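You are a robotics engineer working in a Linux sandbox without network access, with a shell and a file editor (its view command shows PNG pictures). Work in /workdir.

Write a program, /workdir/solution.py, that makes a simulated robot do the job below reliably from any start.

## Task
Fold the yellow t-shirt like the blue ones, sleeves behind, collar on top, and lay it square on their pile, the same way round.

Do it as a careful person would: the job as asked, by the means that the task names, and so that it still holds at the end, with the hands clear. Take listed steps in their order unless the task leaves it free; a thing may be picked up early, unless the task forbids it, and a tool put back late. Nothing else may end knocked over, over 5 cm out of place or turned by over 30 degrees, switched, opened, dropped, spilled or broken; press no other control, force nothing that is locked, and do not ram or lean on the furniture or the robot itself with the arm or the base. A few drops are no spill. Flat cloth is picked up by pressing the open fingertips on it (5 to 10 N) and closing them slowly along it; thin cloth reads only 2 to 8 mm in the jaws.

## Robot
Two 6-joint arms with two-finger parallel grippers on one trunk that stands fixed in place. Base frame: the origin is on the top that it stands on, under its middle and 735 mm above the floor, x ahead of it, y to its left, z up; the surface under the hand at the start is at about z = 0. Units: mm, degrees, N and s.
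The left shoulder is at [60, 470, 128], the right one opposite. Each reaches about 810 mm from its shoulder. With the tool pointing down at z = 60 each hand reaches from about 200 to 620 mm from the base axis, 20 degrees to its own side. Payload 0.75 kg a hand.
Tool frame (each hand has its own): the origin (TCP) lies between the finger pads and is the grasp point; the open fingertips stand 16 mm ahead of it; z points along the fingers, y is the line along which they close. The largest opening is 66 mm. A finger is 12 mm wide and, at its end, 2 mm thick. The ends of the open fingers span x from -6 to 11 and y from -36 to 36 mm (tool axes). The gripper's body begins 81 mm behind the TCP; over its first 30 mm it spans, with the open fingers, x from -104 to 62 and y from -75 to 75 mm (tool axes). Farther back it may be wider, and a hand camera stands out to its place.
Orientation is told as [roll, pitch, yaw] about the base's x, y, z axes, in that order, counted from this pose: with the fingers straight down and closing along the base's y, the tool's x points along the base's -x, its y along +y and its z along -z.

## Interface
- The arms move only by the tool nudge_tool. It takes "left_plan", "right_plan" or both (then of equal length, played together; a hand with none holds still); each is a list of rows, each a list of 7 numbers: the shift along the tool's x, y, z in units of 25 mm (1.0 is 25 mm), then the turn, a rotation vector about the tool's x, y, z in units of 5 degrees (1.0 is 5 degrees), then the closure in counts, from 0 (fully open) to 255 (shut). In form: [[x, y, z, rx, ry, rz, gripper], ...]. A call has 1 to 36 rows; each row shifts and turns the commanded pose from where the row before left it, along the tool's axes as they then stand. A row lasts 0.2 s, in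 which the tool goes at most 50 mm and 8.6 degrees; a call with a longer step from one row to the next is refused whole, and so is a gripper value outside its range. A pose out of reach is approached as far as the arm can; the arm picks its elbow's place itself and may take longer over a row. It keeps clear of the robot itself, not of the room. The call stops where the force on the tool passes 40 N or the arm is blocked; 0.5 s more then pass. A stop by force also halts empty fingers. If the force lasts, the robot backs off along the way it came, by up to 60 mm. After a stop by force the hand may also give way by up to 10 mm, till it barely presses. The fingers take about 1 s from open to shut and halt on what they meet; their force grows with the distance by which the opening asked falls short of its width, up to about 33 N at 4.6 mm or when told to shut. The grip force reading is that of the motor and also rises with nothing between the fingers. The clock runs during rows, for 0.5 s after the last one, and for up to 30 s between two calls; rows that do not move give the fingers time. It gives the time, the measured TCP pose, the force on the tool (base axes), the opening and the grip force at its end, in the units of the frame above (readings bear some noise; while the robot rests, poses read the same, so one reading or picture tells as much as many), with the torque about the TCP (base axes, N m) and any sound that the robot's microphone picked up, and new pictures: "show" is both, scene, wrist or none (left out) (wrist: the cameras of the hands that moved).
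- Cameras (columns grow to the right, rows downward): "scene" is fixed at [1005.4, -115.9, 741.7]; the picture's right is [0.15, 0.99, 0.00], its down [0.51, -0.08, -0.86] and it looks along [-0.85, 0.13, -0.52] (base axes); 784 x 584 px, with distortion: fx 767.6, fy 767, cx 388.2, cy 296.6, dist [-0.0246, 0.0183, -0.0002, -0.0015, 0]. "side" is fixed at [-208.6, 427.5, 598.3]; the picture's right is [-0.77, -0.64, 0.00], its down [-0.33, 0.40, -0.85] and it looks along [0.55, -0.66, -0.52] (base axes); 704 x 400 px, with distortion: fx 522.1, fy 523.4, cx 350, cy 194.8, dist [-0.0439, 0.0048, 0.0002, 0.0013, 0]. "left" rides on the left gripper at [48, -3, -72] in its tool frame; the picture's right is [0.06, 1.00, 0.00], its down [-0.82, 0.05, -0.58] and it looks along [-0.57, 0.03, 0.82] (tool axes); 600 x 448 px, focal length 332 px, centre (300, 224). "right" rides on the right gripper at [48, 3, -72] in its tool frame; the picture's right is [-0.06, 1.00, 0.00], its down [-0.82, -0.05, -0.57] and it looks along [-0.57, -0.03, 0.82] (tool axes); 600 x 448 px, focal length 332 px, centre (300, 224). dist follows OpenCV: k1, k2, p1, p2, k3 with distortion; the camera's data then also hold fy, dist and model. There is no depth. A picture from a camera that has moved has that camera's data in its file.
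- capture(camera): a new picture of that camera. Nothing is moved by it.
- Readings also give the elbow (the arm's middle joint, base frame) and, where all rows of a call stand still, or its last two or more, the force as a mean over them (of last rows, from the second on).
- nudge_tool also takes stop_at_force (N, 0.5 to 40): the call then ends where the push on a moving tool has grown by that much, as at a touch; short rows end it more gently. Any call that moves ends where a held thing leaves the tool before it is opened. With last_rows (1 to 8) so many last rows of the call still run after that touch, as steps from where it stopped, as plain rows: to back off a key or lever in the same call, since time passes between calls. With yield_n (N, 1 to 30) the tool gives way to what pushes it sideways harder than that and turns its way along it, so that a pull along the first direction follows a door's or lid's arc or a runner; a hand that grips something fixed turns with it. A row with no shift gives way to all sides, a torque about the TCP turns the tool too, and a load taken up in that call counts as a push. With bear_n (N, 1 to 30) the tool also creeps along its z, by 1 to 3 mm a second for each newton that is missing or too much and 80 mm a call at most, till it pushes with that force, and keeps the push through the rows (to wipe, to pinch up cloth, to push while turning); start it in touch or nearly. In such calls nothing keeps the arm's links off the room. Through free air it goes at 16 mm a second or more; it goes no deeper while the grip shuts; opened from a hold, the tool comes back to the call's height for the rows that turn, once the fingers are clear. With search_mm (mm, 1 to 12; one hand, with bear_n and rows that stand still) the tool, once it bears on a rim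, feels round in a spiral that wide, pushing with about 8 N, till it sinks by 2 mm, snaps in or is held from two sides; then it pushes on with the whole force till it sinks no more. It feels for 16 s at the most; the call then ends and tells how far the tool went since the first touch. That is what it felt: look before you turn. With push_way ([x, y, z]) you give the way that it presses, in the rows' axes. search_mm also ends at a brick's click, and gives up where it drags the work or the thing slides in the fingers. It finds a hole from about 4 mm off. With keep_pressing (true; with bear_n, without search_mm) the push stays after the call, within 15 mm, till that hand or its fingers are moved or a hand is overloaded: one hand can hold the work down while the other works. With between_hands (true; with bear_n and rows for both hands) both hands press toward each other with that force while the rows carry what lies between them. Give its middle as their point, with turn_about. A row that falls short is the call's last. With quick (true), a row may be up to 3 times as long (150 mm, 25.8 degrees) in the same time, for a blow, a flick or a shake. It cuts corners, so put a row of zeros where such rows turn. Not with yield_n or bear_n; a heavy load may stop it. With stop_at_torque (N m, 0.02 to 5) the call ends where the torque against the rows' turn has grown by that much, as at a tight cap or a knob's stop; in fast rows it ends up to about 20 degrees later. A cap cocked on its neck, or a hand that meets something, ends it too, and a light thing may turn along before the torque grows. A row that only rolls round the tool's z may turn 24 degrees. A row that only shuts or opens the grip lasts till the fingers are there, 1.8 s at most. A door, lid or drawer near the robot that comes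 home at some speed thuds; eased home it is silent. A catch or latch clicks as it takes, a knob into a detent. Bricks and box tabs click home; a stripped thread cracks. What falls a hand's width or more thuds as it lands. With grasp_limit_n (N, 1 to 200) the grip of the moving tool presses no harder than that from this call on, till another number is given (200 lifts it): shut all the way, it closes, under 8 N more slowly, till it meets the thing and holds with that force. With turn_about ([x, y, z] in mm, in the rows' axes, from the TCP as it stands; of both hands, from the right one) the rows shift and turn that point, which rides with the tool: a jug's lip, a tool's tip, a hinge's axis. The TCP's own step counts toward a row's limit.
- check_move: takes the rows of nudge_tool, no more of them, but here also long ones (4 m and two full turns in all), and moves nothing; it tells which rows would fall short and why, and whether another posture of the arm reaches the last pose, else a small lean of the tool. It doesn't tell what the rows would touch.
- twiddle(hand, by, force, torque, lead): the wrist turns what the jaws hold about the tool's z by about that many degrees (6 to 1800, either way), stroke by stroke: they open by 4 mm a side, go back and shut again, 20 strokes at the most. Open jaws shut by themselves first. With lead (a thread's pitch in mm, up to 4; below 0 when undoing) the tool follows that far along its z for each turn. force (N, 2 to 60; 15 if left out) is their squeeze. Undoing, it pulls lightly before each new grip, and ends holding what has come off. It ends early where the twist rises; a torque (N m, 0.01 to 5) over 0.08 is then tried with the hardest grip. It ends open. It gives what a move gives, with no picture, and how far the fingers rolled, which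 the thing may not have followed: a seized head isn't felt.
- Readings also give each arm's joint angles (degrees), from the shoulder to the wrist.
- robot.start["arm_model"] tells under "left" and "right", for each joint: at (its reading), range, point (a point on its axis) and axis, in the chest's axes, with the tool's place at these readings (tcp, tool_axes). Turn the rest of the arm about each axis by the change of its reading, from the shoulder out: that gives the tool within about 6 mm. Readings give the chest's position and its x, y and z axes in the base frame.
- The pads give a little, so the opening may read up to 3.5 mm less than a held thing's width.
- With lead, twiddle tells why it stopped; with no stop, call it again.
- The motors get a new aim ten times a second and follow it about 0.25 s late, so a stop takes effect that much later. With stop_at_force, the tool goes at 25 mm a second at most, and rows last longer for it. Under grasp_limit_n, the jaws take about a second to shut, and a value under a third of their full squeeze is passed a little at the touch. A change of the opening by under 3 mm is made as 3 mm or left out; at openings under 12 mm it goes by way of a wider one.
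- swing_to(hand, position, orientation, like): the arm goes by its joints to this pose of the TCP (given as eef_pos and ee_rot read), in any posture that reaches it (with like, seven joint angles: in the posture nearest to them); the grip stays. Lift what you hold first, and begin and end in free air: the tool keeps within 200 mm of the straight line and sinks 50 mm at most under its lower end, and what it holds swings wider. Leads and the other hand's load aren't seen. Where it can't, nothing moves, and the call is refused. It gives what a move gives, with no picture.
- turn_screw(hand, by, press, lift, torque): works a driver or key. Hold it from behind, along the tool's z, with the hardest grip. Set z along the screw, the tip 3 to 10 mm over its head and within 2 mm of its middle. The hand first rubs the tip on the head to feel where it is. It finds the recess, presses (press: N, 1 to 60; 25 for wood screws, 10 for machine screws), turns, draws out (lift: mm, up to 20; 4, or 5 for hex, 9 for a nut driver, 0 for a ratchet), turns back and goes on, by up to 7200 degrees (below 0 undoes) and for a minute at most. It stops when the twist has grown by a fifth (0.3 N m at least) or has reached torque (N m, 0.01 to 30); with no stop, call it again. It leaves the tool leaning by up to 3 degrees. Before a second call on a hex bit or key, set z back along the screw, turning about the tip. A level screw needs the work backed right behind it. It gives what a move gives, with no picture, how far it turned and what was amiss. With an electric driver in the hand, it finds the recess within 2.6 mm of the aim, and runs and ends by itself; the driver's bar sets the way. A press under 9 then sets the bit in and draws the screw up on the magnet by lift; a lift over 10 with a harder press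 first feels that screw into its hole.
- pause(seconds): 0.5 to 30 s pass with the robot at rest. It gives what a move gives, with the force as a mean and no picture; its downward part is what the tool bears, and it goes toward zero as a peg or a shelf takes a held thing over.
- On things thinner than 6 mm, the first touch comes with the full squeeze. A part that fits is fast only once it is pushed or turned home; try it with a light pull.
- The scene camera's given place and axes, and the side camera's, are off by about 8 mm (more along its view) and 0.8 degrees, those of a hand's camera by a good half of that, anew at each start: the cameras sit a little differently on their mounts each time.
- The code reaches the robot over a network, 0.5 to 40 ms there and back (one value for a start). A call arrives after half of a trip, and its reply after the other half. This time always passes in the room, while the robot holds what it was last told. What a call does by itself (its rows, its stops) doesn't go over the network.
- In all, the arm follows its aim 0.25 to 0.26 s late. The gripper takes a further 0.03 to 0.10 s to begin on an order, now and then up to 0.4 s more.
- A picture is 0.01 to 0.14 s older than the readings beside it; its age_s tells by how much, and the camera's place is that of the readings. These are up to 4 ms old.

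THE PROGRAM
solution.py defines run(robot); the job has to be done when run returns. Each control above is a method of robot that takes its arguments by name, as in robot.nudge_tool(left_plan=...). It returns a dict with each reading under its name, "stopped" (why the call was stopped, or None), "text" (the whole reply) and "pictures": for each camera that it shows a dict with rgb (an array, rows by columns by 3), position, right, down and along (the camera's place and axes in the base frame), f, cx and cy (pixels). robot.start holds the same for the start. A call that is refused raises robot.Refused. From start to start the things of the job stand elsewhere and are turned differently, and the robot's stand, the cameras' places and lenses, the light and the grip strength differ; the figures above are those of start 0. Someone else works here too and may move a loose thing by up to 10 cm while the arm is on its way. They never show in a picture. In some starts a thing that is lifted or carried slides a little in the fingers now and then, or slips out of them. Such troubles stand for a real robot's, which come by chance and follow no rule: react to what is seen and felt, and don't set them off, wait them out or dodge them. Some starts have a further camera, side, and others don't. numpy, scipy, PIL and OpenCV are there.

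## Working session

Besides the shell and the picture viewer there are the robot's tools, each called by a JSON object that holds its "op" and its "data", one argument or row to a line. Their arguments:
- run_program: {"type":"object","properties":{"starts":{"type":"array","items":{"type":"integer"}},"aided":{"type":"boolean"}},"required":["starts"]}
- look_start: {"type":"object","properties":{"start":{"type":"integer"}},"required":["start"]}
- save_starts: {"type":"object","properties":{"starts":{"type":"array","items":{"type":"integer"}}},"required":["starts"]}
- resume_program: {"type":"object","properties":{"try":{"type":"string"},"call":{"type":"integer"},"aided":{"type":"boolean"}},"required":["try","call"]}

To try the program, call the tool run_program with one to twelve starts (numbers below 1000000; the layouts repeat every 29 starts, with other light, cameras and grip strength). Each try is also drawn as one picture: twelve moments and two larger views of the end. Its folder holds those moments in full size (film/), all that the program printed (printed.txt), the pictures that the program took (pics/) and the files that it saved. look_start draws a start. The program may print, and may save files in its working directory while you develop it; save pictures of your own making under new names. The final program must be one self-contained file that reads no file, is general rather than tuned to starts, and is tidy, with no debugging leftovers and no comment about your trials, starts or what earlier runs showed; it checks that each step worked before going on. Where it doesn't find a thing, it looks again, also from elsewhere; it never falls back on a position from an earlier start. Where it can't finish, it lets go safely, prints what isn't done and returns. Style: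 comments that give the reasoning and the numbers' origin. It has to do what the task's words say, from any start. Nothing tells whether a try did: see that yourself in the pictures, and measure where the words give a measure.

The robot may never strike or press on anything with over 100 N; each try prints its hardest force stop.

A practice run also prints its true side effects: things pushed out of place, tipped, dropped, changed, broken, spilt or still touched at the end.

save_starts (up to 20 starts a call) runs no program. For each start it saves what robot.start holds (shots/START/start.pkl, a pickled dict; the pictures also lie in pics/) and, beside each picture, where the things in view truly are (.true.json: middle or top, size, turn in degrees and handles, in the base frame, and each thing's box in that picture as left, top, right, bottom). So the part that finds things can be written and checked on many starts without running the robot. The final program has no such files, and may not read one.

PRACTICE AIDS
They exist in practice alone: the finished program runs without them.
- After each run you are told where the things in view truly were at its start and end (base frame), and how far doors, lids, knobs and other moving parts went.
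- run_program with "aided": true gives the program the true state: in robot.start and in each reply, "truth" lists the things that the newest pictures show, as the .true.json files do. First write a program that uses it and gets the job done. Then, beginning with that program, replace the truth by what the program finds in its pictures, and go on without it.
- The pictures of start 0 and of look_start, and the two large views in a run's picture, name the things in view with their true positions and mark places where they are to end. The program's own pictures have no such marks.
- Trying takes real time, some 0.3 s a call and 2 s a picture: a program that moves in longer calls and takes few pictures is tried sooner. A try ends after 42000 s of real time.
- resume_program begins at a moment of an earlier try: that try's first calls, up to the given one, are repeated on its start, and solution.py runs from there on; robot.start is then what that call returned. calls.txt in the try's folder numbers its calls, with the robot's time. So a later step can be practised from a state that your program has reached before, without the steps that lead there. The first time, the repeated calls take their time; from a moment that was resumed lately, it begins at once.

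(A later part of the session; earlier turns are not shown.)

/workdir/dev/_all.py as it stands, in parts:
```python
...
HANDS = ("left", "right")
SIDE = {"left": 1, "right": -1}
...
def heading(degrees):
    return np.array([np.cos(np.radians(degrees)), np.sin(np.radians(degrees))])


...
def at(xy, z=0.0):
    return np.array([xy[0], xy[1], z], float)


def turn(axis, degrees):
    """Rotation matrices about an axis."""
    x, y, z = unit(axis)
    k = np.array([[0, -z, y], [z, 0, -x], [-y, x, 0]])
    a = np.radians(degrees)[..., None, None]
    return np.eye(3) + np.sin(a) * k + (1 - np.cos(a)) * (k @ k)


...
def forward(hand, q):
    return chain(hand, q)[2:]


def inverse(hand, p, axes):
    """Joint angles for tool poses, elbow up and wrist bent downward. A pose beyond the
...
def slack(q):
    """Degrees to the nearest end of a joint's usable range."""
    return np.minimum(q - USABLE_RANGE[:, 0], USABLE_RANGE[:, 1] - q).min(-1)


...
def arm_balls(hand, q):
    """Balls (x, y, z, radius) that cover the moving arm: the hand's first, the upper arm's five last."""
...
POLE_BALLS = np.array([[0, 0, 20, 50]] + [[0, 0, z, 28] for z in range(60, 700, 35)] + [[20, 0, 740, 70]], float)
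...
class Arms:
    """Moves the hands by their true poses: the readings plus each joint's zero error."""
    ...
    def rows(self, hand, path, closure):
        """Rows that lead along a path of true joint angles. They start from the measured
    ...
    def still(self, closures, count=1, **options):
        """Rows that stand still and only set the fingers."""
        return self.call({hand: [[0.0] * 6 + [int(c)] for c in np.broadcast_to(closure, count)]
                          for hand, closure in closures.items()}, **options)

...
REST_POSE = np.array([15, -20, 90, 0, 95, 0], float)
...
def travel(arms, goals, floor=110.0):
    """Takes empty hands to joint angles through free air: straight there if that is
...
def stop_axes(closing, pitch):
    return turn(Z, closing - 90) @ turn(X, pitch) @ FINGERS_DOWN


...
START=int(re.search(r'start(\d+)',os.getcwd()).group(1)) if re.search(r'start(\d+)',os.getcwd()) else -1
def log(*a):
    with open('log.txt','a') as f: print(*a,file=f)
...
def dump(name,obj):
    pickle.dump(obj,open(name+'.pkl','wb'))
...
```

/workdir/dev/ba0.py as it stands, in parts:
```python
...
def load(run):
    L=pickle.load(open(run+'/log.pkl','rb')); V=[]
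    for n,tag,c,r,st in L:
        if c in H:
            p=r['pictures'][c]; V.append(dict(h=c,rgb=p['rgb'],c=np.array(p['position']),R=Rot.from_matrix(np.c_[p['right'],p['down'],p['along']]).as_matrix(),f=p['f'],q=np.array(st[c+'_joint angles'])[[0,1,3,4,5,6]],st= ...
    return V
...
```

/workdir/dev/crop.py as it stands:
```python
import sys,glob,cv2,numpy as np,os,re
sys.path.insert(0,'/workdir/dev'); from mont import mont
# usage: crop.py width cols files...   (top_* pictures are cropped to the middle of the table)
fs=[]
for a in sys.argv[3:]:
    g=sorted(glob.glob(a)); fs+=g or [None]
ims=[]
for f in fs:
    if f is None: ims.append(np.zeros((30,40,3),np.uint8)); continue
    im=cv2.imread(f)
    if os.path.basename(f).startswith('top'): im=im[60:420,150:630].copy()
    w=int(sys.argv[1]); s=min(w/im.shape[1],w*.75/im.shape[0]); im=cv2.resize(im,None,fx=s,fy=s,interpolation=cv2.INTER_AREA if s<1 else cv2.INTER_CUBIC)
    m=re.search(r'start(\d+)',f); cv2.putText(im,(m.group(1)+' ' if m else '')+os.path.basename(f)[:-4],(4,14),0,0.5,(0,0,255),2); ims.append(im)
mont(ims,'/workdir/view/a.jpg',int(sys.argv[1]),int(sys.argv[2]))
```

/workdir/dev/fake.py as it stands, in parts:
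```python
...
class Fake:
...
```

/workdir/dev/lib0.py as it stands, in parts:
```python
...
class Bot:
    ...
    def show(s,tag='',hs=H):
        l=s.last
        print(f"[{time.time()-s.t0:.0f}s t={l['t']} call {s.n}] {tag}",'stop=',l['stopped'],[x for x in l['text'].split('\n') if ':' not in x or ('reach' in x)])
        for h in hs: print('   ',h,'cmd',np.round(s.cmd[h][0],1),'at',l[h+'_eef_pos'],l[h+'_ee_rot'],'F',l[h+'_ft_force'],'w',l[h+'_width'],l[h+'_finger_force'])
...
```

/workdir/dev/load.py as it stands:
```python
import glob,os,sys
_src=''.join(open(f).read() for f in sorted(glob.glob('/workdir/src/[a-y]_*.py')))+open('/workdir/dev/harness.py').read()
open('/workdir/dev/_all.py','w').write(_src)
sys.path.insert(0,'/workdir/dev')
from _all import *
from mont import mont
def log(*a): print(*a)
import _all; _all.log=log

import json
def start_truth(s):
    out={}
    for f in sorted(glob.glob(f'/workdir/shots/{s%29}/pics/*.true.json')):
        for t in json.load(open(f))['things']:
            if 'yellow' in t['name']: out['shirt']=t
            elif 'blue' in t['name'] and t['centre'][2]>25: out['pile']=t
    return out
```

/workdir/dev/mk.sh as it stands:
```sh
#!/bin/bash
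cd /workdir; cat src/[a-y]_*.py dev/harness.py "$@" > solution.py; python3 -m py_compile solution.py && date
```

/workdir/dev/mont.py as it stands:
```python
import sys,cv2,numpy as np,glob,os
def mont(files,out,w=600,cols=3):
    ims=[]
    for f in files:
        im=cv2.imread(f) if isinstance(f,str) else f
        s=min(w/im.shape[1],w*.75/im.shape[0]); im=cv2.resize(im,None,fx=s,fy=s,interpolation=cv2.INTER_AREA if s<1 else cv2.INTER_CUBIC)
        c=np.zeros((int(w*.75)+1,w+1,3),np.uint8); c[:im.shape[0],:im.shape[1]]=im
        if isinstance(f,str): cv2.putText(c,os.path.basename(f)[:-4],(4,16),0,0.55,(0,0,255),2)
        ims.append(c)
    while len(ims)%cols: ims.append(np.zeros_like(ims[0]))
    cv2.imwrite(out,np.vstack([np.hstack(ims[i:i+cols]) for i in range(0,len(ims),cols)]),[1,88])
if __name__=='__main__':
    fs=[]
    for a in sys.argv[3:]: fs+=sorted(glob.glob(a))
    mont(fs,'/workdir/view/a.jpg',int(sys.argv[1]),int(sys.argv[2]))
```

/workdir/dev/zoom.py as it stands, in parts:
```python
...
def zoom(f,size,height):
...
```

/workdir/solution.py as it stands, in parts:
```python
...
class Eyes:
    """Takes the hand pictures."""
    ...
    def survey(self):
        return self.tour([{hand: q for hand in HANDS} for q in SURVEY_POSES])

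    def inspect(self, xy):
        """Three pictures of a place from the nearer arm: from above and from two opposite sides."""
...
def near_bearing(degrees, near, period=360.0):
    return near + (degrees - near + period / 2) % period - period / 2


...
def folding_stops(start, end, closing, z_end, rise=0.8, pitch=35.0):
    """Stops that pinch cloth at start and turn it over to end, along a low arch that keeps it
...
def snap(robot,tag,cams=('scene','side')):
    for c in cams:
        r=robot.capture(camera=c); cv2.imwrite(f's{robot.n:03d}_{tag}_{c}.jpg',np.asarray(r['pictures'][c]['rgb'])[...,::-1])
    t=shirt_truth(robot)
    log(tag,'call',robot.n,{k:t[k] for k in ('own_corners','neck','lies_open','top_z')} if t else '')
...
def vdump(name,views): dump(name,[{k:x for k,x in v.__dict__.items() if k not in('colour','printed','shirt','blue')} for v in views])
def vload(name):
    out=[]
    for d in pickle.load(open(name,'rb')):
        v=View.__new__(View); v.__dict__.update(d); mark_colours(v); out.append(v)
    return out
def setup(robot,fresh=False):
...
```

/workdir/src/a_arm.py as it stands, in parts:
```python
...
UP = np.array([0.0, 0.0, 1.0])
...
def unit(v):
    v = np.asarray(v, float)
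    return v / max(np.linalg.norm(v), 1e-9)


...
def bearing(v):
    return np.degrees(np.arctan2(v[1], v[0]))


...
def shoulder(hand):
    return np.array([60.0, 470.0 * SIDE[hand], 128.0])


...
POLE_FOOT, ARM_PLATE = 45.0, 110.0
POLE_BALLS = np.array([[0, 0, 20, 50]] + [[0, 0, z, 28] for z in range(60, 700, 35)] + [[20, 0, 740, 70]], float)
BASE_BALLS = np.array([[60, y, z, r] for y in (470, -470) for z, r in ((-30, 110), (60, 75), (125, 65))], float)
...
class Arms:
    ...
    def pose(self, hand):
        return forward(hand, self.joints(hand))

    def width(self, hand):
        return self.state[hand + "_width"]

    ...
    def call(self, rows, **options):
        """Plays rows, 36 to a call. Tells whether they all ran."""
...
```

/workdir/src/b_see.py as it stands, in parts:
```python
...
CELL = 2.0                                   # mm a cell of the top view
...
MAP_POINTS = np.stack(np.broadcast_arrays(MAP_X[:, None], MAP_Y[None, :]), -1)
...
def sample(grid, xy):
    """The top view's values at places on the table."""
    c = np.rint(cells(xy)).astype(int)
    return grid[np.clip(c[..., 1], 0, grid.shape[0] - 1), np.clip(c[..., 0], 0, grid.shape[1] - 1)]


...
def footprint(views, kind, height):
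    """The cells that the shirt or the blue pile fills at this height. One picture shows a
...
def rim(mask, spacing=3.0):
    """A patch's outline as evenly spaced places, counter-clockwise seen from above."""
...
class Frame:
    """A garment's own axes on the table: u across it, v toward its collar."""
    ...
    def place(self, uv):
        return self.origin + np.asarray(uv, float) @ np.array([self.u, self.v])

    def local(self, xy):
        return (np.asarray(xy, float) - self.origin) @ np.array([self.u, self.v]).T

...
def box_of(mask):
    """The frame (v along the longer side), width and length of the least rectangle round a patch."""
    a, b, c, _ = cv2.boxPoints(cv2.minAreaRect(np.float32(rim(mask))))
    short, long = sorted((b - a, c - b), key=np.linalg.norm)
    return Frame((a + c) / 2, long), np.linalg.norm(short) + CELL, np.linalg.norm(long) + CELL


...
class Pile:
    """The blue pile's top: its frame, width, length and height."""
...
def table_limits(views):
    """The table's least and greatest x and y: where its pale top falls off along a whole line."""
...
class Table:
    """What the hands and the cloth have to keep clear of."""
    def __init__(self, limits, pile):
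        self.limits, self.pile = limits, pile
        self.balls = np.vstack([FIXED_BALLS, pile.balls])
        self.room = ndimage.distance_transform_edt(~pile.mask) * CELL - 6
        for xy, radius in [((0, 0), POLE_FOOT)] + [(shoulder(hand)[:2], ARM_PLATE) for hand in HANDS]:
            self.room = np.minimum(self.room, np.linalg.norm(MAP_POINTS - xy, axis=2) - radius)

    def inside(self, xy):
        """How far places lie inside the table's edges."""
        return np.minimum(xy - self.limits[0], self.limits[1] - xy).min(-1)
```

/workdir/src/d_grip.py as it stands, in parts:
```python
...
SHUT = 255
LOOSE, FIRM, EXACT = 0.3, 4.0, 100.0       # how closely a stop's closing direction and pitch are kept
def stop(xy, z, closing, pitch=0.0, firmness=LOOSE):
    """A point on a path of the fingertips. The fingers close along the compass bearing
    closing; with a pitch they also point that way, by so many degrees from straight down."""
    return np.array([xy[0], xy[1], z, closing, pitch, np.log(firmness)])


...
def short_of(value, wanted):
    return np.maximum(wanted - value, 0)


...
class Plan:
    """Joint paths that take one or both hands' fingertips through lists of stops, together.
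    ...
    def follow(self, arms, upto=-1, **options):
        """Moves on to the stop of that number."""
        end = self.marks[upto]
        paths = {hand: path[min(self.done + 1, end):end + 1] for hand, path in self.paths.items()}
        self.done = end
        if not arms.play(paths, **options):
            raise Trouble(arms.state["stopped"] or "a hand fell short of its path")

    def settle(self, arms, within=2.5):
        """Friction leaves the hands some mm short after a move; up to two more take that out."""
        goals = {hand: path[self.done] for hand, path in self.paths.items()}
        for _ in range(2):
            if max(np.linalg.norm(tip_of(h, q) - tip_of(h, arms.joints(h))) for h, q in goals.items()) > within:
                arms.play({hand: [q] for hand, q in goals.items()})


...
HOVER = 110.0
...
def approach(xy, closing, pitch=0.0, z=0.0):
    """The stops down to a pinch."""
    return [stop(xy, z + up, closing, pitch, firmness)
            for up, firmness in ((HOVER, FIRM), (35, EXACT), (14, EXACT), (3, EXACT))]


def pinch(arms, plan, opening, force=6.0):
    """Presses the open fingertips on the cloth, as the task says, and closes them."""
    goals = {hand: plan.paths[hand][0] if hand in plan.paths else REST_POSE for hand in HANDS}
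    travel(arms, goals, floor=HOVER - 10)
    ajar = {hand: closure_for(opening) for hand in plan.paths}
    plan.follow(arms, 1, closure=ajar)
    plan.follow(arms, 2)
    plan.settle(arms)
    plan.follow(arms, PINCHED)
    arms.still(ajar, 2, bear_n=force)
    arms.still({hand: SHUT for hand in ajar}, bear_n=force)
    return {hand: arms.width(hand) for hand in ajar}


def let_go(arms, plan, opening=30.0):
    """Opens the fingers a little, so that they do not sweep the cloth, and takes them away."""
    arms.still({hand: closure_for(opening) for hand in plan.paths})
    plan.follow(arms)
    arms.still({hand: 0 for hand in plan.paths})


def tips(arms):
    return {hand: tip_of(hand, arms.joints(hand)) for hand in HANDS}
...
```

View /workdir/view/b.jpg

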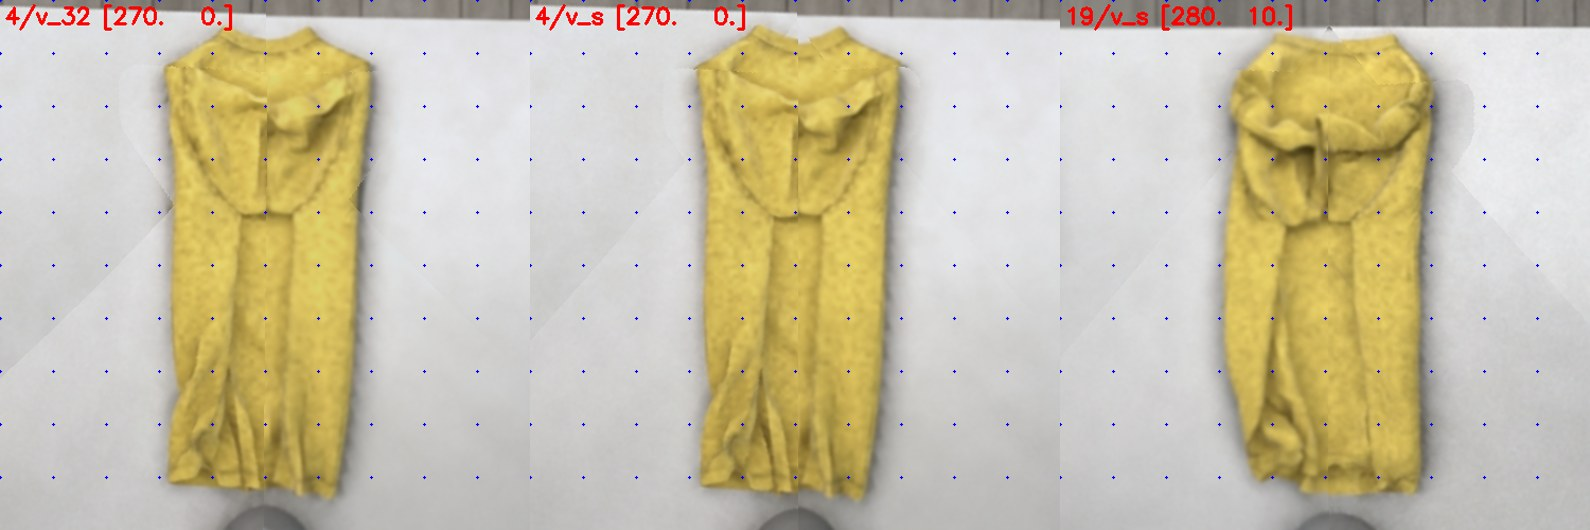

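View /workdir/runs/013_start19/film.png

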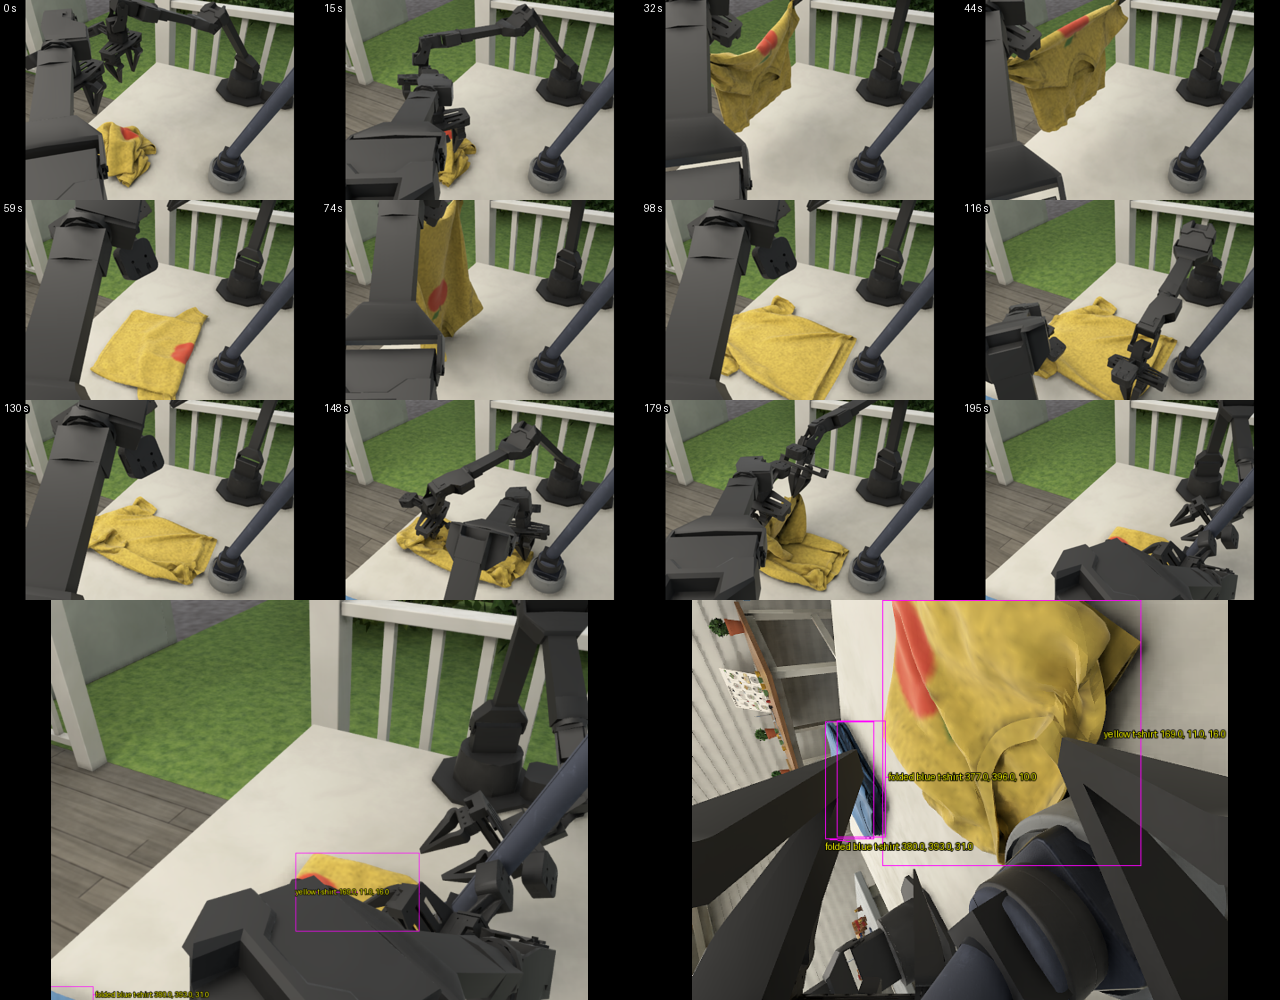

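```bash
cd /workdir && cat > dev/e9.py <<'E'
def run(robot):
    arms=Arms(robot); rng=np.random.default_rng(START); out=[]
    travel(arms,{h:REST_POSE for h in HANDS})
    for cl0 in (0,240):
      arms.still({h:cl0 for h in HANDS}); n=0
      while n<150:
        h=HANDS[rng.integers(2)]; b=rng.uniform(-50,90)*SIDE[h]; z=rng.choice([16,16,30,60,120,200]); cl=rng.uniform(0,360)
        ax=turn(at(heading(rng.uniform(0,360))),rng.uniform(0,45))@stop_axes(cl,0)
        pts=[at(heading(b)*260,200)]+[at(heading(b)*r,z) for r in range(200,30,-5)]
        path=np.array([inverse(h,p,ax) for p in pts])
        if slack(path).min()<0: continue
        n+=1
        try: r=robot.check_move(**{h+'_plan':arms.rows(h,path,cl0)})
        except robot.Refused as e: log(e); continue
        k=re.search(r"row (\d+): the arm would meet",r['text'])
        if n<4: log(r['text'][:400])
        if k: out.append((h,cl0,path,int(k.group(1))-1))
    dump('probes',out)
E
bash dev/mk.sh dev/e9.py
```

```text
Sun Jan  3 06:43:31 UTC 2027
```

{"op": "run_program", "data": {
  "starts": [0]
}}

```text
start 0: the program ran to its end; ended at 8 s after 303 calls; force stops 0; side effects: none; picture: runs/014_start0/film.png
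truly, at the start (base frame, mm): yellow t-shirt middle [210.0, -41.0, 31.0], its own corners (two of the hem, then the upper outer ends) [[180.0, -57.0, 8.0], [206.0, -60.0, 1.0], [280.0, -119.0, 1.0], [169.0, 54.0, 2.0]], the middle of its top edge [251.0, -18.0, 2.0], 21% lying open; folded blue t-shirt middle [271.0, -322.0, 31.0], turned -55.0 degrees; folded blue t-shirt middle [274.0, -322.0, 10.0], turned -56.0 degrees
truly, at the end (base frame, mm): yellow t-shirt middle [210.0, -41.0, 31.0], its own corners (two of the hem, then the upper outer ends) [[180.0, -57.0, 8.0], [206.0, -60.0, 1.0], [280.0, -119.0, 1.0], [169.0, 54.0, 2.0]], the middle of its top edge [251.0, -18.0, 2.0], 21% lying open; folded blue t-shirt middle [271.0, -322.0, 31.0], turned -55.0 degrees; folded blue t-shirt middle [274.0, -322.0, 10.0], turned -56.0 degrees
```

```bash
cd /workdir && head -5 runs/014_start0/log.txt | cut -c1-420; cat > /tmp/t3.py <<'E'
import sys; sys.path.insert(0,'/workdir/dev')
from load import *
P=pickle.load(open('/workdir/runs/014_start0/probes.pkl','rb')); print(len(P))
rows=[]
for h,cl,path,i in P:
    if i<2: continue
    b=arm_balls(h,path[i])[:-5]; d=np.linalg.norm(b[:,None,:3]-POLE_BALLS[:,:3],axis=2)-b[:,3:]-POLE_BALLS[:,3]
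    k,j=np.unravel_index(d.argmin(),d.shape); rows.append((cl,k,j,d.min(),forward(h,path[i])[0][2]))
R=np.array(rows)
for cl in (0,240):
  for k in range(16):
    for low in (1,0):
      s=R[(R[:,0]==cl)&(R[:,1]==k)&((R[:,2]==0)==low)]
      if len(s): print(cl,k,'foot' if low else 'pole',len(s),np.percentile(s[:,3],[0,25,50,75,100]))
E
python /tmp/t3.py
```

```text
right hand would fall short: row 25, 26, 27, 28, 29, 30, 31, 32, 33, 34, 35 (row 25: the arm would meet the robot's body; short by 4.0 mm and 0.0 degrees; no clear posture reaches the last pose from here)
right hand would fall short: row 30, 31, 32, 33, 34, 35 (row 30: the arm would meet the robot's body; short by 5.0 mm and 0.0 degrees; no clear posture reaches the last pose from here)
right hand would fall short: row 1, 2, 3, 4, 5, 6, 7, 8, 9, 10, 11, 12, 13, 14, 15, 16, 17, 18, 19, 20, 21, 22, 23, 24, 25, 26, 27, 28, 29, 30, 31, 32, 33, 34, 35 (row 1: joint 6 at its end (1 is at the shoulder); short by 97.0 mm and 27.0 degrees; no clear posture reaches the last pose from here)
left hand would fall short: row 25, 26, 27, 28, 29, 30, 31, 32, 33, 34, 35 (row 25: the arm would meet the robot's body; short by 7.0 mm and 0.0 degrees; no clear posture reaches the last pose from here)
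left hand would fall short: row 1, 2, 3, 4, 5, 6, 7, 8, 9, 10, 11, 12, 13, 14, 15, 16, 17, 18, 19, 20, 21, 22, 23, 24, 25, 26, 27, 28, 29, 30, 31, 32, 33, 34, 35 (row 1: joint 6 at its end (1 is at the shoulder); short by 97.0 mm and 42.0 degrees; no clear posture reaches the last pose from here)
233
0 0 foot 19 [-9.1  0.7  8.4 10.5 15.5]
0 1 foot 2 [17.8 18.7 19.5 20.3 21.1]
0 1 pole 1 [-21.4 -21.4 -21.4 -21.4 -21.4]
0 3 pole 15 [-36.6  -8.8  -3.5  -0.9   7.7]
0 4 pole 17 [-46.3 -33.4 -17.2   0.6   9.6]
0 5 pole 1 [-24.1 -24.1 -24.1 -24.1 -24.1]
0 6 foot 1 [5.3 5.3 5.3 5.3 5.3]
0 6 pole 20 [-45.  -34.9 -22.8 -17.4  -0.1]
0 7 pole 21 [-46.  -25.9 -23.6 -12.4  -1.8]
0 8 pole 3 [-57.7 -52.6 -47.5 -46.2 -44.8]
0 9 pole 21 [-59.7 -46.7 -38.4  -9.4   4. ]
0 10 pole 2 [-44.8 -44.  -43.2 -42.4 -41.5]
240 0 foot 13 [-14.6 -12.1  -6.1  -1.3   4.2]
240 1 foot 1 [-11. -11. -11. -11. -11.]
240 2 pole 1 [-36.8 -36.8 -36.8 -36.8 -36.8]
240 3 pole 14 [-30.  -23.4  -8.1  -3.    5.4]
240 4 pole 18 [-40.6 -10.5  -6.7  -1.7   7.3]
240 5 pole 3 [-55.9 -47.2 -38.5 -37.  -35.6]
240 6 pole 21 [-56.5 -26.9 -23.2 -19.5   4.1]
240 7 pole 27 [-48.2 -29.4 -26.1 -15.8  -1.6]
240 8 pole 1 [-36.2 -36.2 -36.2 -36.2 -36.2]
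240 9 pole 9 [-57.2 -28.4 -24.8 -21.6 -13.8]
240 10 pole 2 [-54.  -52.4 -50.8 -49.2 -47.5]
```

```bash
cd /workdir && python - <<'E'
import re
p='src/a_arm.py'; s=open(p).read()
s=s.replace("POLE_BALLS = np.array([[0, 0, 20, 50]] + [[0, 0, z, 28] for z in range(60, 700, 35)] + [[20, 0, 740, 70]], float)",
"POLE_BALLS = np.array([[0, 0, 20, 60]] + [[0, 0, z, 42] for z in range(60, 700, 35)] + [[20, 0, 740, 70]], float)")
open(p,'w').write(s)
p='src/d_grip.py'; s=open(p).read()
old=s[s.index("    arms.still(ajar, 2, bear_n=force)"):s.index("def let_go")]
new='''    arms.still(ajar, 2, bear_n=force)
    # A pitched hand's lower fingertip would rise as it closes, so the hand sinks by as much.
    poses = {hand: arms.pose(hand) for hand in ajar}
    sinks = {hand: abs(axes[2, 1]) * opening / 2 for hand, (_, axes) in poses.items()}
    if max(sinks.values()) > 2:
        arms.call({hand: arms.rows(hand, [inverse(hand, p - UP * (sinks[hand] * share + 2), axes)
                                          for share in (0.4, 0.8, 1, 1, 1)], [ajar[hand]] + [SHUT] * 4)
                   for hand, (p, axes) in poses.items()})
    arms.still({hand: SHUT for hand in ajar}, bear_n=force)
    return {hand: arms.width(hand) for hand in ajar}


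'''
s=s.replace(old,new); open(p,'w').write(s)
E
cat > src/g_drag.py <<'E'


# ----------------------------------------------------------------- dragging

def trail(packet, grip, paths):
    """The bearings of a packet's v while it is dragged along paths by the point grip (in its own
    frame). Friction acts as if at a radius of 78 mm, the mean for a rectangle of the pile's size."""
    lead, radius = bearing(grip) - 90, np.linalg.norm(grip)
    turned, slews = [np.full(len(paths), bearing(packet.v))], []
    for step in np.moveaxis(np.diff(paths, axis=1), 1, 0):
        slews.append(near_bearing(bearing(step.T) - turned[-1] - lead, 0))
        turned.append(turned[-1] + np.degrees(np.sin(np.radians(slews[-1])) * np.linalg.norm(step, axis=1)
                                              * radius / (radius ** 2 + 78.0 ** 2)))
    return np.transpose(turned), np.transpose(slews)


def drag_path(table, packet, grip, goal):
    """The best curve along which to drag the packet so that it arrives in the frame goal."""
    start, end = packet.place(grip), goal.place(grip)
    t = np.linspace(0, 1, 31)[:, None]
    out = bearing(packet.place(grip) - packet.origin), bearing(goal.place(grip) - goal.origin)
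    bends = np.array([(start + a * heading(out[0] + b), end - c * heading(out[1] + d))
                      for a, b, c, d in itertools.product((30, 120, 240), range(-75, 76, 25), (60, 130, 200, 300, 400),
                                                          range(-60, 61, 10))])
    paths = (1 - t) ** 3 * start + 3 * t * (1 - t) * ((1 - t) * bends[:, None, 0] + t * bends[:, None, 1]) + t ** 3 * end
    turned, slews = trail(packet, grip, paths)
    v = np.moveaxis(heading(turned), 0, -1)[..., None, :]
    corners = np.array([(a * 90, b * 107) for a in (-1, 0, 1) for b in (-1, 0, 1)]) - grip
    points = paths[:, :, None] + corners[:, :1] * v[..., ::-1] * [1, -1] + corners[:, 1:] * v
    wrong = near_bearing(turned - bearing(goal.v), 0)
    on_pile = sample(table.pile.mask, points).mean(2)
    cost = (wrong[:, -1] / 2) ** 2 + ((wrong / 10) ** 2 * on_pile).mean(1) + (short_of(-np.abs(slews), -45).max(1) / 8) ** 2
    cost += (short_of(sample(table.free, points).min((1, 2)), 10) / 5) ** 2 + (short_of(table.inside(points).min((1, 2)), -10) / 10) ** 2
    cost += np.linalg.norm(np.diff(paths, axis=1), axis=2).sum(1) / 200
    best = cost.argmin()
    return cost[best], paths[best], turned[best]
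E
python - <<'E'
p='/workdir/src/b_see.py'; s=open(p).read()
old=s[s.index("        self.room = ndimage"):s.index("    def inside")]
new='''        fixed = [((0, 0), POLE_FOOT)] + [(shoulder(hand)[:2], ARM_PLATE) for hand in HANDS]
        self.free = np.min([np.linalg.norm(MAP_POINTS - xy, axis=2) - radius for xy, radius in fixed], axis=0)
        self.room = np.minimum(self.free, ndimage.distance_transform_edt(~pile.mask) * CELL - 6)

'''
open(p,'w').write(s.replace(old,new))
E
cat > dev/e10.py <<'E'
import traceback
RUN=int(os.path.basename(os.getcwd())[:3]) if os.path.basename(os.getcwd())[:3].isdigit() else 15
#      fold pitch, u, grip (side, along), lift, pinch pitch
VAR={15:(12,80,(1,-1),30,20),16:(20,76,(1,1),30,30),17:(6,80,(1,0),55,30),18:(12,64,(1,-0.6),40,20)}
def look(robot,eyes,tag):
    views=eyes.survey(); vdump('v_'+tag,views); snap(robot,tag,()); return views
def best_plan(table,ways,spacing=25):
    ps=[Plan(dict(zip(hs,ways)),table,spacing=spacing) for hs in itertools.permutations(HANDS,len(ways))]
    p=min(ps,key=lambda p:p.cost); log('plans',[round(q.cost) for q in ps]); return p
def job(robot,arms,eyes):
    fp,fu,(gs,ga),lift,pp=VAR[RUN]; log(VAR[RUN])
    v0=vload(f'/workdir/runs/011_start{START}/v_0.pkl'); pile=Pile(v0); table=Table(table_limits(v0),pile)
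    views=vload(f'/workdir/runs/011_start{START}/v_32.pkl'); m=footprint(views,'shirt',5); B,w,l=box_of(m)
    v=B.v*np.sign(B.v[0])*np.sign(table.pile.frame.origin[1]); F=Frame(B.origin-v*l/2,v); L=F.local(rim(m)); log('strip',w,l)
    M=L[L[:,1]>300]; mid=(M[:,0].max()+M[:,0].min())/2; M=L[L[:,1]<100]; mid0=(M[:,0].max()+M[:,0].min())/2; ways=[]; shift=60
    for side in (-1,1):
        u=mid+side*fu; top=L[np.abs(L[:,0]-u)<6][:,1].max(); p=np.array([u,top-12]); log('p',p); cl=bearing(-F.v)
        way=folding_stops(F.place(p+[0,shift]),F.place((mid0+side*(fu+4),shift-18+l-top+12)),cl,20,0.75)
        ways.append(approach(F.place(p),cl,fp,3)+[stop(F.place(p+[0,shift]),25,cl,20,1.)]+way[4:])
    p=best_plan(table,ways,35)
    log('pinch',pinch(arms,p,42)); p.follow(arms,6); snap(robot,'up',('side',)); p.follow(arms,-3); p.settle(arms,4); let_go(arms,p,24)
    m=footprint(look(robot,eyes,'p'),'shirt',12); B,w,l=box_of(m); K=Frame(B.origin,-F.v); L=K.local(rim(m)); log('packet',np.ptp(L,axis=0))
    gs*=np.sign(K.u@(pile.frame.origin-K.origin)); d=np.array([gs*90,ga*107.]); n=unit([gs,ga]) if abs(ga)==1 else np.array([gs,0.])
    edge=L[np.argmax(L@n)] if abs(ga)==1 else L[np.argmin(np.linalg.norm(L-d*[1.2,1],axis=1))]
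    grip=edge-n*14; c,path,turned=drag_path(table,K,grip,pile.frame); log('drag',c,path[::5],turned[::5],bearing(pile.frame.v))
    cl=bearing(K.origin-K.place(n)); way=approach(path[0],cl,pp,5); H=pile.height; near=ndimage.distance_transform_edt(~pile.mask)*CELL
    for xy,t in list(zip(path,turned))[2::2]:
        way.append(stop(xy,np.interp(sample(near,xy),[30,130],[H+lift,25]),cl+t-turned[0],40,1.))
    cl=way[-1][3]; way[-1]=stop(path[-1],H+18,cl,40,FIRM); b=path[-1]-heading(cl)*25; way+=[stop(b,H+45,cl,40,1.),stop(b,H+HOVER,cl,30)]
    p=best_plan(table,[way],30); h=list(p.paths)[0]
    log('pinch',pinch(arms,p,50)); snap(robot,'tpinch',(h,))
    k=4+int(np.argmax(sample(near,path[2::2])<1)); p.follow(arms,k+1); snap(robot,'tclimb',('side',))
    p.follow(arms,-3); p.settle(arms,4); let_go(arms,p,30)
    vdump('v_5',eyes.inspect(pile.frame.origin)); snap(robot,'end',('side',))
def run(robot):
    robot,arms,eyes=setup(robot)
    try: job(robot,arms,eyes)
    except Exception: log(traceback.format_exc())
E
bash dev/mk.sh dev/e10.py; cat > /tmp/t.py <<'E'
import sys; sys.path.insert(0,'/workdir/dev')
from fake import *
for R,S in ((15,19),(16,4),(17,4),(18,19)):
    d=f'/tmp/{R:03d}_start{S}'; os.makedirs(d,exist_ok=True); os.chdir(d); open('log.txt','w')
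    import types; M=types.ModuleType('M'); exec(open('/workdir/solution.py').read(),M.__dict__)
    M.Eyes.survey=lambda s:M.vload(f'/workdir/runs/011_start19/v_4.pkl'); M.Eyes.inspect=lambda s,xy:[]; M.vdump=lambda *a:0
    M.run(Fake(S)); os.system('grep -v "^  c" log.txt | grep -v " call " | tr "\n" " " | cut -c1-650')
E
python /tmp/t.py
```

```text
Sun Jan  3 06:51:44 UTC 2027
(12, 80, (1, -1), 30, 20) strip 193.89926 429.37097 p [-80.  389.6] p [ 80. 398.] plans [114, 21150] pinch {'left': 3.0, 'right': 3.0} packet [202.7 212.9] drag 47.13219708156654 [[485.8  60.8]  [444.5 136.3]  [376.9 235.1]  [314.  336.8]  [286.5 421.4]  [325.2 468.6]  [461.1 458.3]] [178.2 207.4 238.7 254.  253.4 236.2 189.7] -177.40560676437872 plans [26, 101111] pinch {'left': 3.0} 
(20, 76, (1, 1), 30, 30) strip 193.99995 435.0091 p [-76. 408.] p [ 76.  405.4] plans [132, 30642] pinch {'left': 3.0, 'right': 3.0} packet [200.  212.8] drag 2.4949756571644466 [[318.8  90.2]  [312.7 117.4]  [317.6 180.4]  [326.8 268.8]  [333.5 372.1]  [331.  480.1]  [312.4 582.2]] [-180.  -184.5 -197.3 -210.1 -217.4 -218.8 -215.1] 144.74147102936266 plans [12, 86161] pinch {'left': 3.0} 
(6, 80, (1, 0), 55, 30) strip 193.99995 435.0091 p [-80. 405.] p [ 80.  404.5] plans [73, 26485] pinch {'left': 3.0, 'right': 3.0} packet [200.  212.8] drag 14.18152603856829 [[393.4  83.5]  [306.9 147.8]  [242.3 200.8]  [207.9 254.3]  [212.1 319.9]  [263.2 409.1]  [369.5 533.6]] [-180.  -154.7 -145.  -146.9 -160.5 -185.4 -211.1] 144.74147102936266 plans [11, 77291] pinch {'left': 3.0} 
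(12, 64, (1, -0.6), 40, 20) strip 193.89926 429.37097 p [-64.  407.3] p [ 64.  408.7] plans [186, 31920] pinch {'left': 3.0, 'right': 3.0} packet [202.7 212.9] drag 11.512223333936026 [[459.8  87.3]  [424.  144.6]  [362.  201.4]  [303.  260.7]  [275.9 325.4]  [309.6 398.4]  [433.2 482.7]] [178.2 199.3 223.  237.9 237.5 219.  182.6] -177.40560676437872 plans [15, 70248] pinch {'left': 3.0} 
```

{"op": "resume_program", "data": {
  "try": "011_start19",
  "call": 93,
  "aided": true
}}

```text
start 19: the program ran to its end; ended at 237 s after 46 calls; force stops 0; side effects: none; picture: runs/015_start19/film.png
truly, at the start (base frame, mm): yellow t-shirt middle [313.0, 55.0, 31.0], its own corners (two of the hem, then the upper outer ends) [[343.0, 70.0, 8.0], [317.0, 74.0, 1.0], [245.0, 134.0, 1.0], [352.0, -41.0, 2.0]], the middle of its top edge [272.0, 33.0, 2.0], 22% lying open; folded blue t-shirt middle [380.0, 393.0, 31.0], turned 91.0 degrees; folded blue t-shirt middle [377.0, 396.0, 10.0], turned 90.0 degrees
truly, at the end (base frame, mm): yellow t-shirt middle [384.0, 387.0, 52.0], its own corners (two of the hem, then the upper outer ends) [[260.0, 317.0, 32.0], [283.0, 517.0, 13.0], [418.0, 414.0, 58.0], [430.0, 327.0, 60.0]], the middle of its top edge [281.0, 383.0, 52.0], 34% lying open; folded blue t-shirt middle [383.0, 399.0, 31.0], turned 91.0 degrees
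```

{"op": "resume_program", "data": {
  "try": "011_start4",
  "call": 91,
  "aided": true
}}

```text
start 4: the program ran to its end; ended at 189 s after 11 calls; force stops 1, the hardest at 40 N; side effects: child tee is still touched; picture: runs/016_start4/film.png
truly, at the start (base frame, mm): yellow t-shirt middle [321.0, 76.0, 31.0], its own corners (two of the hem, then the upper outer ends) [[354.0, 82.0, 8.0], [330.0, 93.0, 1.0], [280.0, 172.0, 1.0], [328.0, -27.0, 2.0]], the middle of its top edge [274.0, 68.0, 2.0], 22% lying open; folded blue t-shirt middle [321.0, 482.0, 31.0], turned 55.0 degrees; folded blue t-shirt middle [320.0, 485.0, 10.0], turned 54.0 degrees
truly, at the end (base frame, mm): yellow t-shirt middle [291.0, 7.0, 8.0], its own corners (two of the hem, then the upper outer ends) [[71.0, -45.0, 22.0], [85.0, 71.0, 7.0], [413.0, -5.0, 15.0], [410.0, 14.0, 31.0]], the middle of its top edge [489.0, 16.0, 2.0], 55% lying open; folded blue t-shirt middle [321.0, 482.0, 31.0], turned 55.0 degrees; folded blue t-shirt middle [320.0, 485.0, 10.0], turned 54.0 degrees
```

```bash
cd /workdir; for r in runs/01[56]_*; do grep -v "^  c" $r/log.txt | grep -E "pinch |plans|Trouble|Error|packet" | grep -v call | cut -c1-110 | tr '\n' ';'; echo; done; rm view/*.jpg; python dev/zoom.py 400 4 400 15 runs/01[56]_*/v_p.pkl;  cp view/a.jpg view/b.jpg; python dev/zoom.py 400 4 400 55 runs/01[56]_*/v_5.pkl; cp view/a.jpg view/c.jpg; python dev/crop.py 400 4 runs/015_*/s*.jpg runs/016_*/s*.jpg; python -c "
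import cv2,numpy as np
a,b,c=[cv2.imread(f'view/{n}.jpg') for n in 'abc']; cv2.imwrite('view/a.jpg',np.vstack([np.hstack([b[:,:800],c[:,:800]]),a]))"
```

```text
plans [114, 21150];pinch {'left': 1.6, 'right': 2.2};packet [245.  215.7];plans [13, 87259];pinch {'left': 3.4};
plans [132, 30642];pinch {'left': 0.0, 'right': 0.0};    raise Trouble(arms.state["stopped"] or "a hand fell short of its path");<run_path>.Trouble: stopped in row 4 (left hand): the force on the tool passed its limit at 40 N (the readings;Traceback (most recent call last):
  File "<string>", line 3, in <module>
    a,b,c=[cv2.imread(f'view/{n}.jpg') for n in 'abc']; cv2.imwrite('view/a.jpg',np.vstack([np.hstack([b[:,:800],c[:,:800]]),a]))
                                                                                 ~~~~~~~~~^^^^^^^^^^^^^^^^^^^^^^^^^^^^^^^^^^^^^^
    return _nx.concatenate(arrs, 0, dtype=dtype, casting=casting)
           ~~~~~~~~~~~~~~~^^^^^^^^^^^^^^^^^^^^^^^^^^^^^^^^^^^^^^^
ValueError: all the input array dimensions except for the concatenation axis must match exactly, but along dimension 1, the array at index 0 has size 1600 and the array at index 1 has size 1604
```

View /workdir/view/a.jpg

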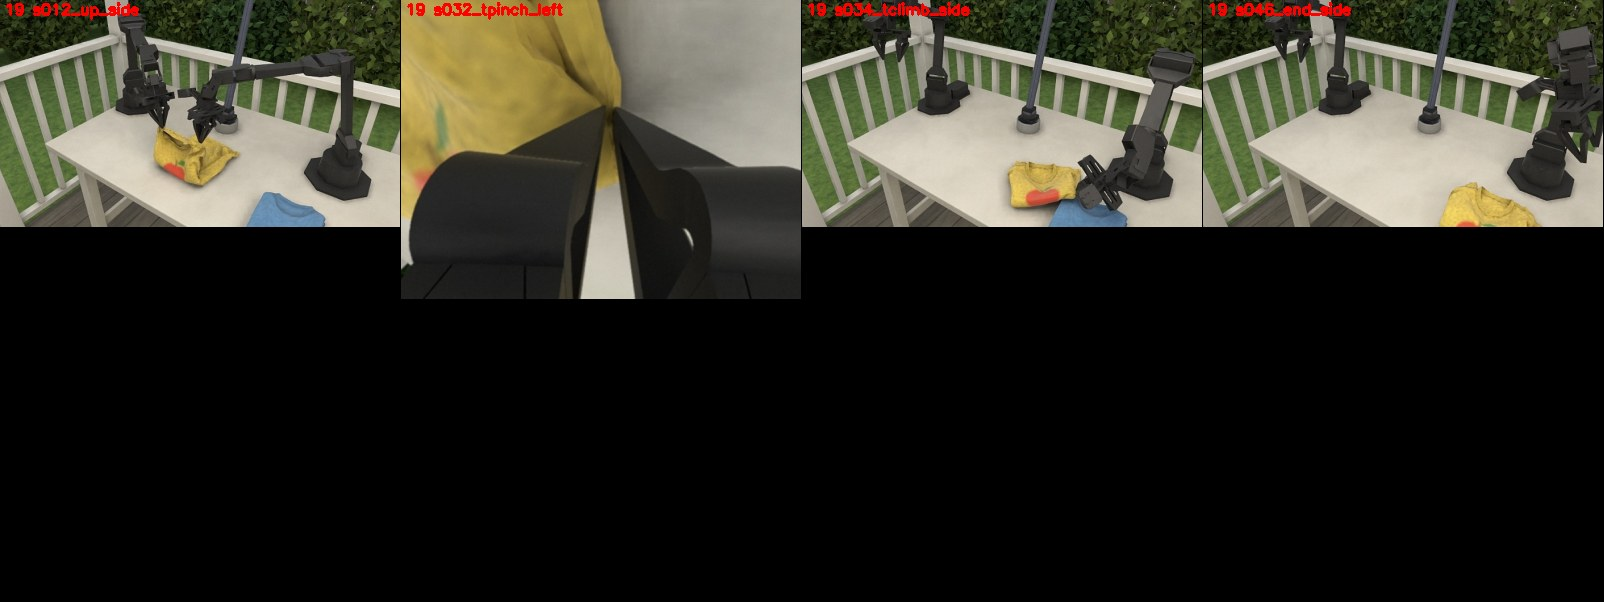

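```bash
cd /workdir && cat > dev/show.py <<'E'
import sys; sys.path.insert(0,'/workdir/dev')
from zoom import *
# show.py W COLS files... ; file[:size[:height]] for pkl, or jpg
w,cols=int(sys.argv[1]),int(sys.argv[2]); ims=[]
for a in sys.argv[3:]:
    a,*o=a.split(':')
    for f in sorted(glob.glob(a)) or [None]:
        if f is None: im=np.zeros((w,w,3),np.uint8)
        elif f.endswith('pkl'):
            try: im=zoom(f,int(o[0]) if o else 400,float(o[1]) if len(o)>1 else 5)
            except Exception as e: print(f,e); im=np.zeros((w,w,3),np.uint8)
        else:
            im=cv2.imread(f); h0,w0=im.shape[:2]; im=im[:,(w0-h0)//2:(w0+h0)//2].copy() if not o else im[int(o[1]):int(o[1])+int(o[2]),int(o[0]):int(o[0])+int(o[2])].copy()
            im=cv2.resize(im,(w,w)); cv2.putText(im,f.split('_start')[1][:-4],(4,14),0,.5,(0,0,255),2)
        ims.append(cv2.resize(im,(w,w),interpolation=cv2.INTER_AREA if w<im.shape[0] else cv2.INTER_CUBIC))
while len(ims)%cols: ims.append(ims[0]*0)
cv2.imwrite('/workdir/view/a.jpg',np.vstack([np.hstack(ims[i:i+cols]) for i in range(0,len(ims),cols)]),[1,88])
E
python dev/show.py 400 4 runs/015_start19/v_p.pkl:360:15 runs/015_start19/v_5.pkl:360:55 runs/015_start19/s034*:350:150:250 runs/015_start19/s012*:200:150:250; head -16 runs/016_start4/log.txt | cut -c1-250; sed -n 8,14p runs/015_start19/log.txt | cut -c1-200
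```

```text
(20, 76, (1, 1), 30, 30)
strip 193.99995 435.0091
p [-76. 408.]
p [ 76.  405.4]
plans [132, 30642]
  c1 t=178.8 (+178.8 sim, 5 real) 36  l:[448, 113, 140] F[2, -1, 4] w65.7 r:[443, -93, 145] F[-6, -3, 2] w66.0 
  c2 t=180.3 (+1.5 sim, 1 real) 4  l:[468, 106, 119] F[0, 0, 5] w65.7 r:[463, -87, 123] F[-7, -4, 2] w66.0 
  c3 t=181.5 (+1.2 sim, 1 real) 3  l:[466, 103, 41] F[-10, 5, 2] w41.9 r:[464, -84, 46] F[-11, -5, 1] w41.9 
  c4 t=182.3 (+0.8 sim, 3 real) 1  l:[466, 102, 28] F[-13, 6, 6] w41.2 r:[464, -83, 28] F[-1, -1, 4] w41.9 
  c5 t=183.0 (+0.7 sim, 5 real) 1  l:[466, 102, 28] F[-12, 8, 9] w40.6 r:[463, -83, 26] F[3, 1, 3] w41.9 
  c6 t=183.7 (+0.7 sim, 5 real) 1  l:[468, 101, 27] F[-7, 6, 12] w40.0 r:[461, -84, 23] F[5, 2, 1] w41.9 
  c7 t=184.5 (+0.8 sim, 5 real) 1  l:[468, 101, 27] F[-10, 11, 23] w38.4 r:[463, -85, 18] F[1, -1, 5] w41.9 
  c8 t=185.4 (+0.9 sim, 7 real) 2 {'bear_n': 6.0} l:[468, 101, 27] F[-1, 0, 15] w39.7 r:[463, -85, 18] F[-9, -8, 10] w41.2 
  c9 t=186.9 (+1.5 sim, 8 real) 5  l:[480, 107, 21] F[2, -2, 12] w0.0 r:[470, -85, 12] F[-1, -2, 8] w0.0 
  c10 t=187.7 (+0.8 sim, 3 real) 1 {'bear_n': 6.0} l:[480, 107, 21] F[2, -1, 11] w0.0 r:[470, -85, 12] F[-6, -4, 9] w0.0 
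pinch {'left': 0.0, 'right': 0.0}
  c3 t=174.2 (+1.1 sim, 1 real) 3  l:[465, 84, 59] F[-14, 11, -2] w41.9 r:[471, -87, 57] F[-10, -7, -1] w41.9 
  c4 t=174.9 (+0.7 sim, 2 real) 1  l:[465, 83, 42] F[-1, 1, 2] w41.9 r:[472, -84, 42] F[2, 1, 3] w41.9 
  c5 t=175.8 (+0.9 sim, 4 real) 1  l:[462, 86, 30] F[7, -4, 1] w41.9 r:[471, -84, 37] F[1, 1, 3] w41.9 
  c6 t=176.5 (+0.7 sim, 4 real) 1  l:[460, 88, 30] F[1, -2, -3] w41.9 r:[470, -85, 36] F[-1, 0, 2] w41.9 
  c7 t=177.2 (+0.7 sim, 4 real) 1  l:[464, 85, 31] F[-2, 2, -2] w41.9 r:[469, -86, 28] F[3, 1, 4] w41.9 
  c8 t=178.1 (+0.9 sim, 4 real) 2 {'bear_n': 6.0} l:[467, 84, 31] F[9, -7, 1] w41.9 r:[469, -85, 26] F[-4, -4, 8] w41.5 
  c9 t=179.7 (+1.6 sim, 10 real) 5  l:[467, 83, 29] F[7, -4, 2] w1.6 r:[473, -83, 23] F[-2, -3, 9] w2.2 
```

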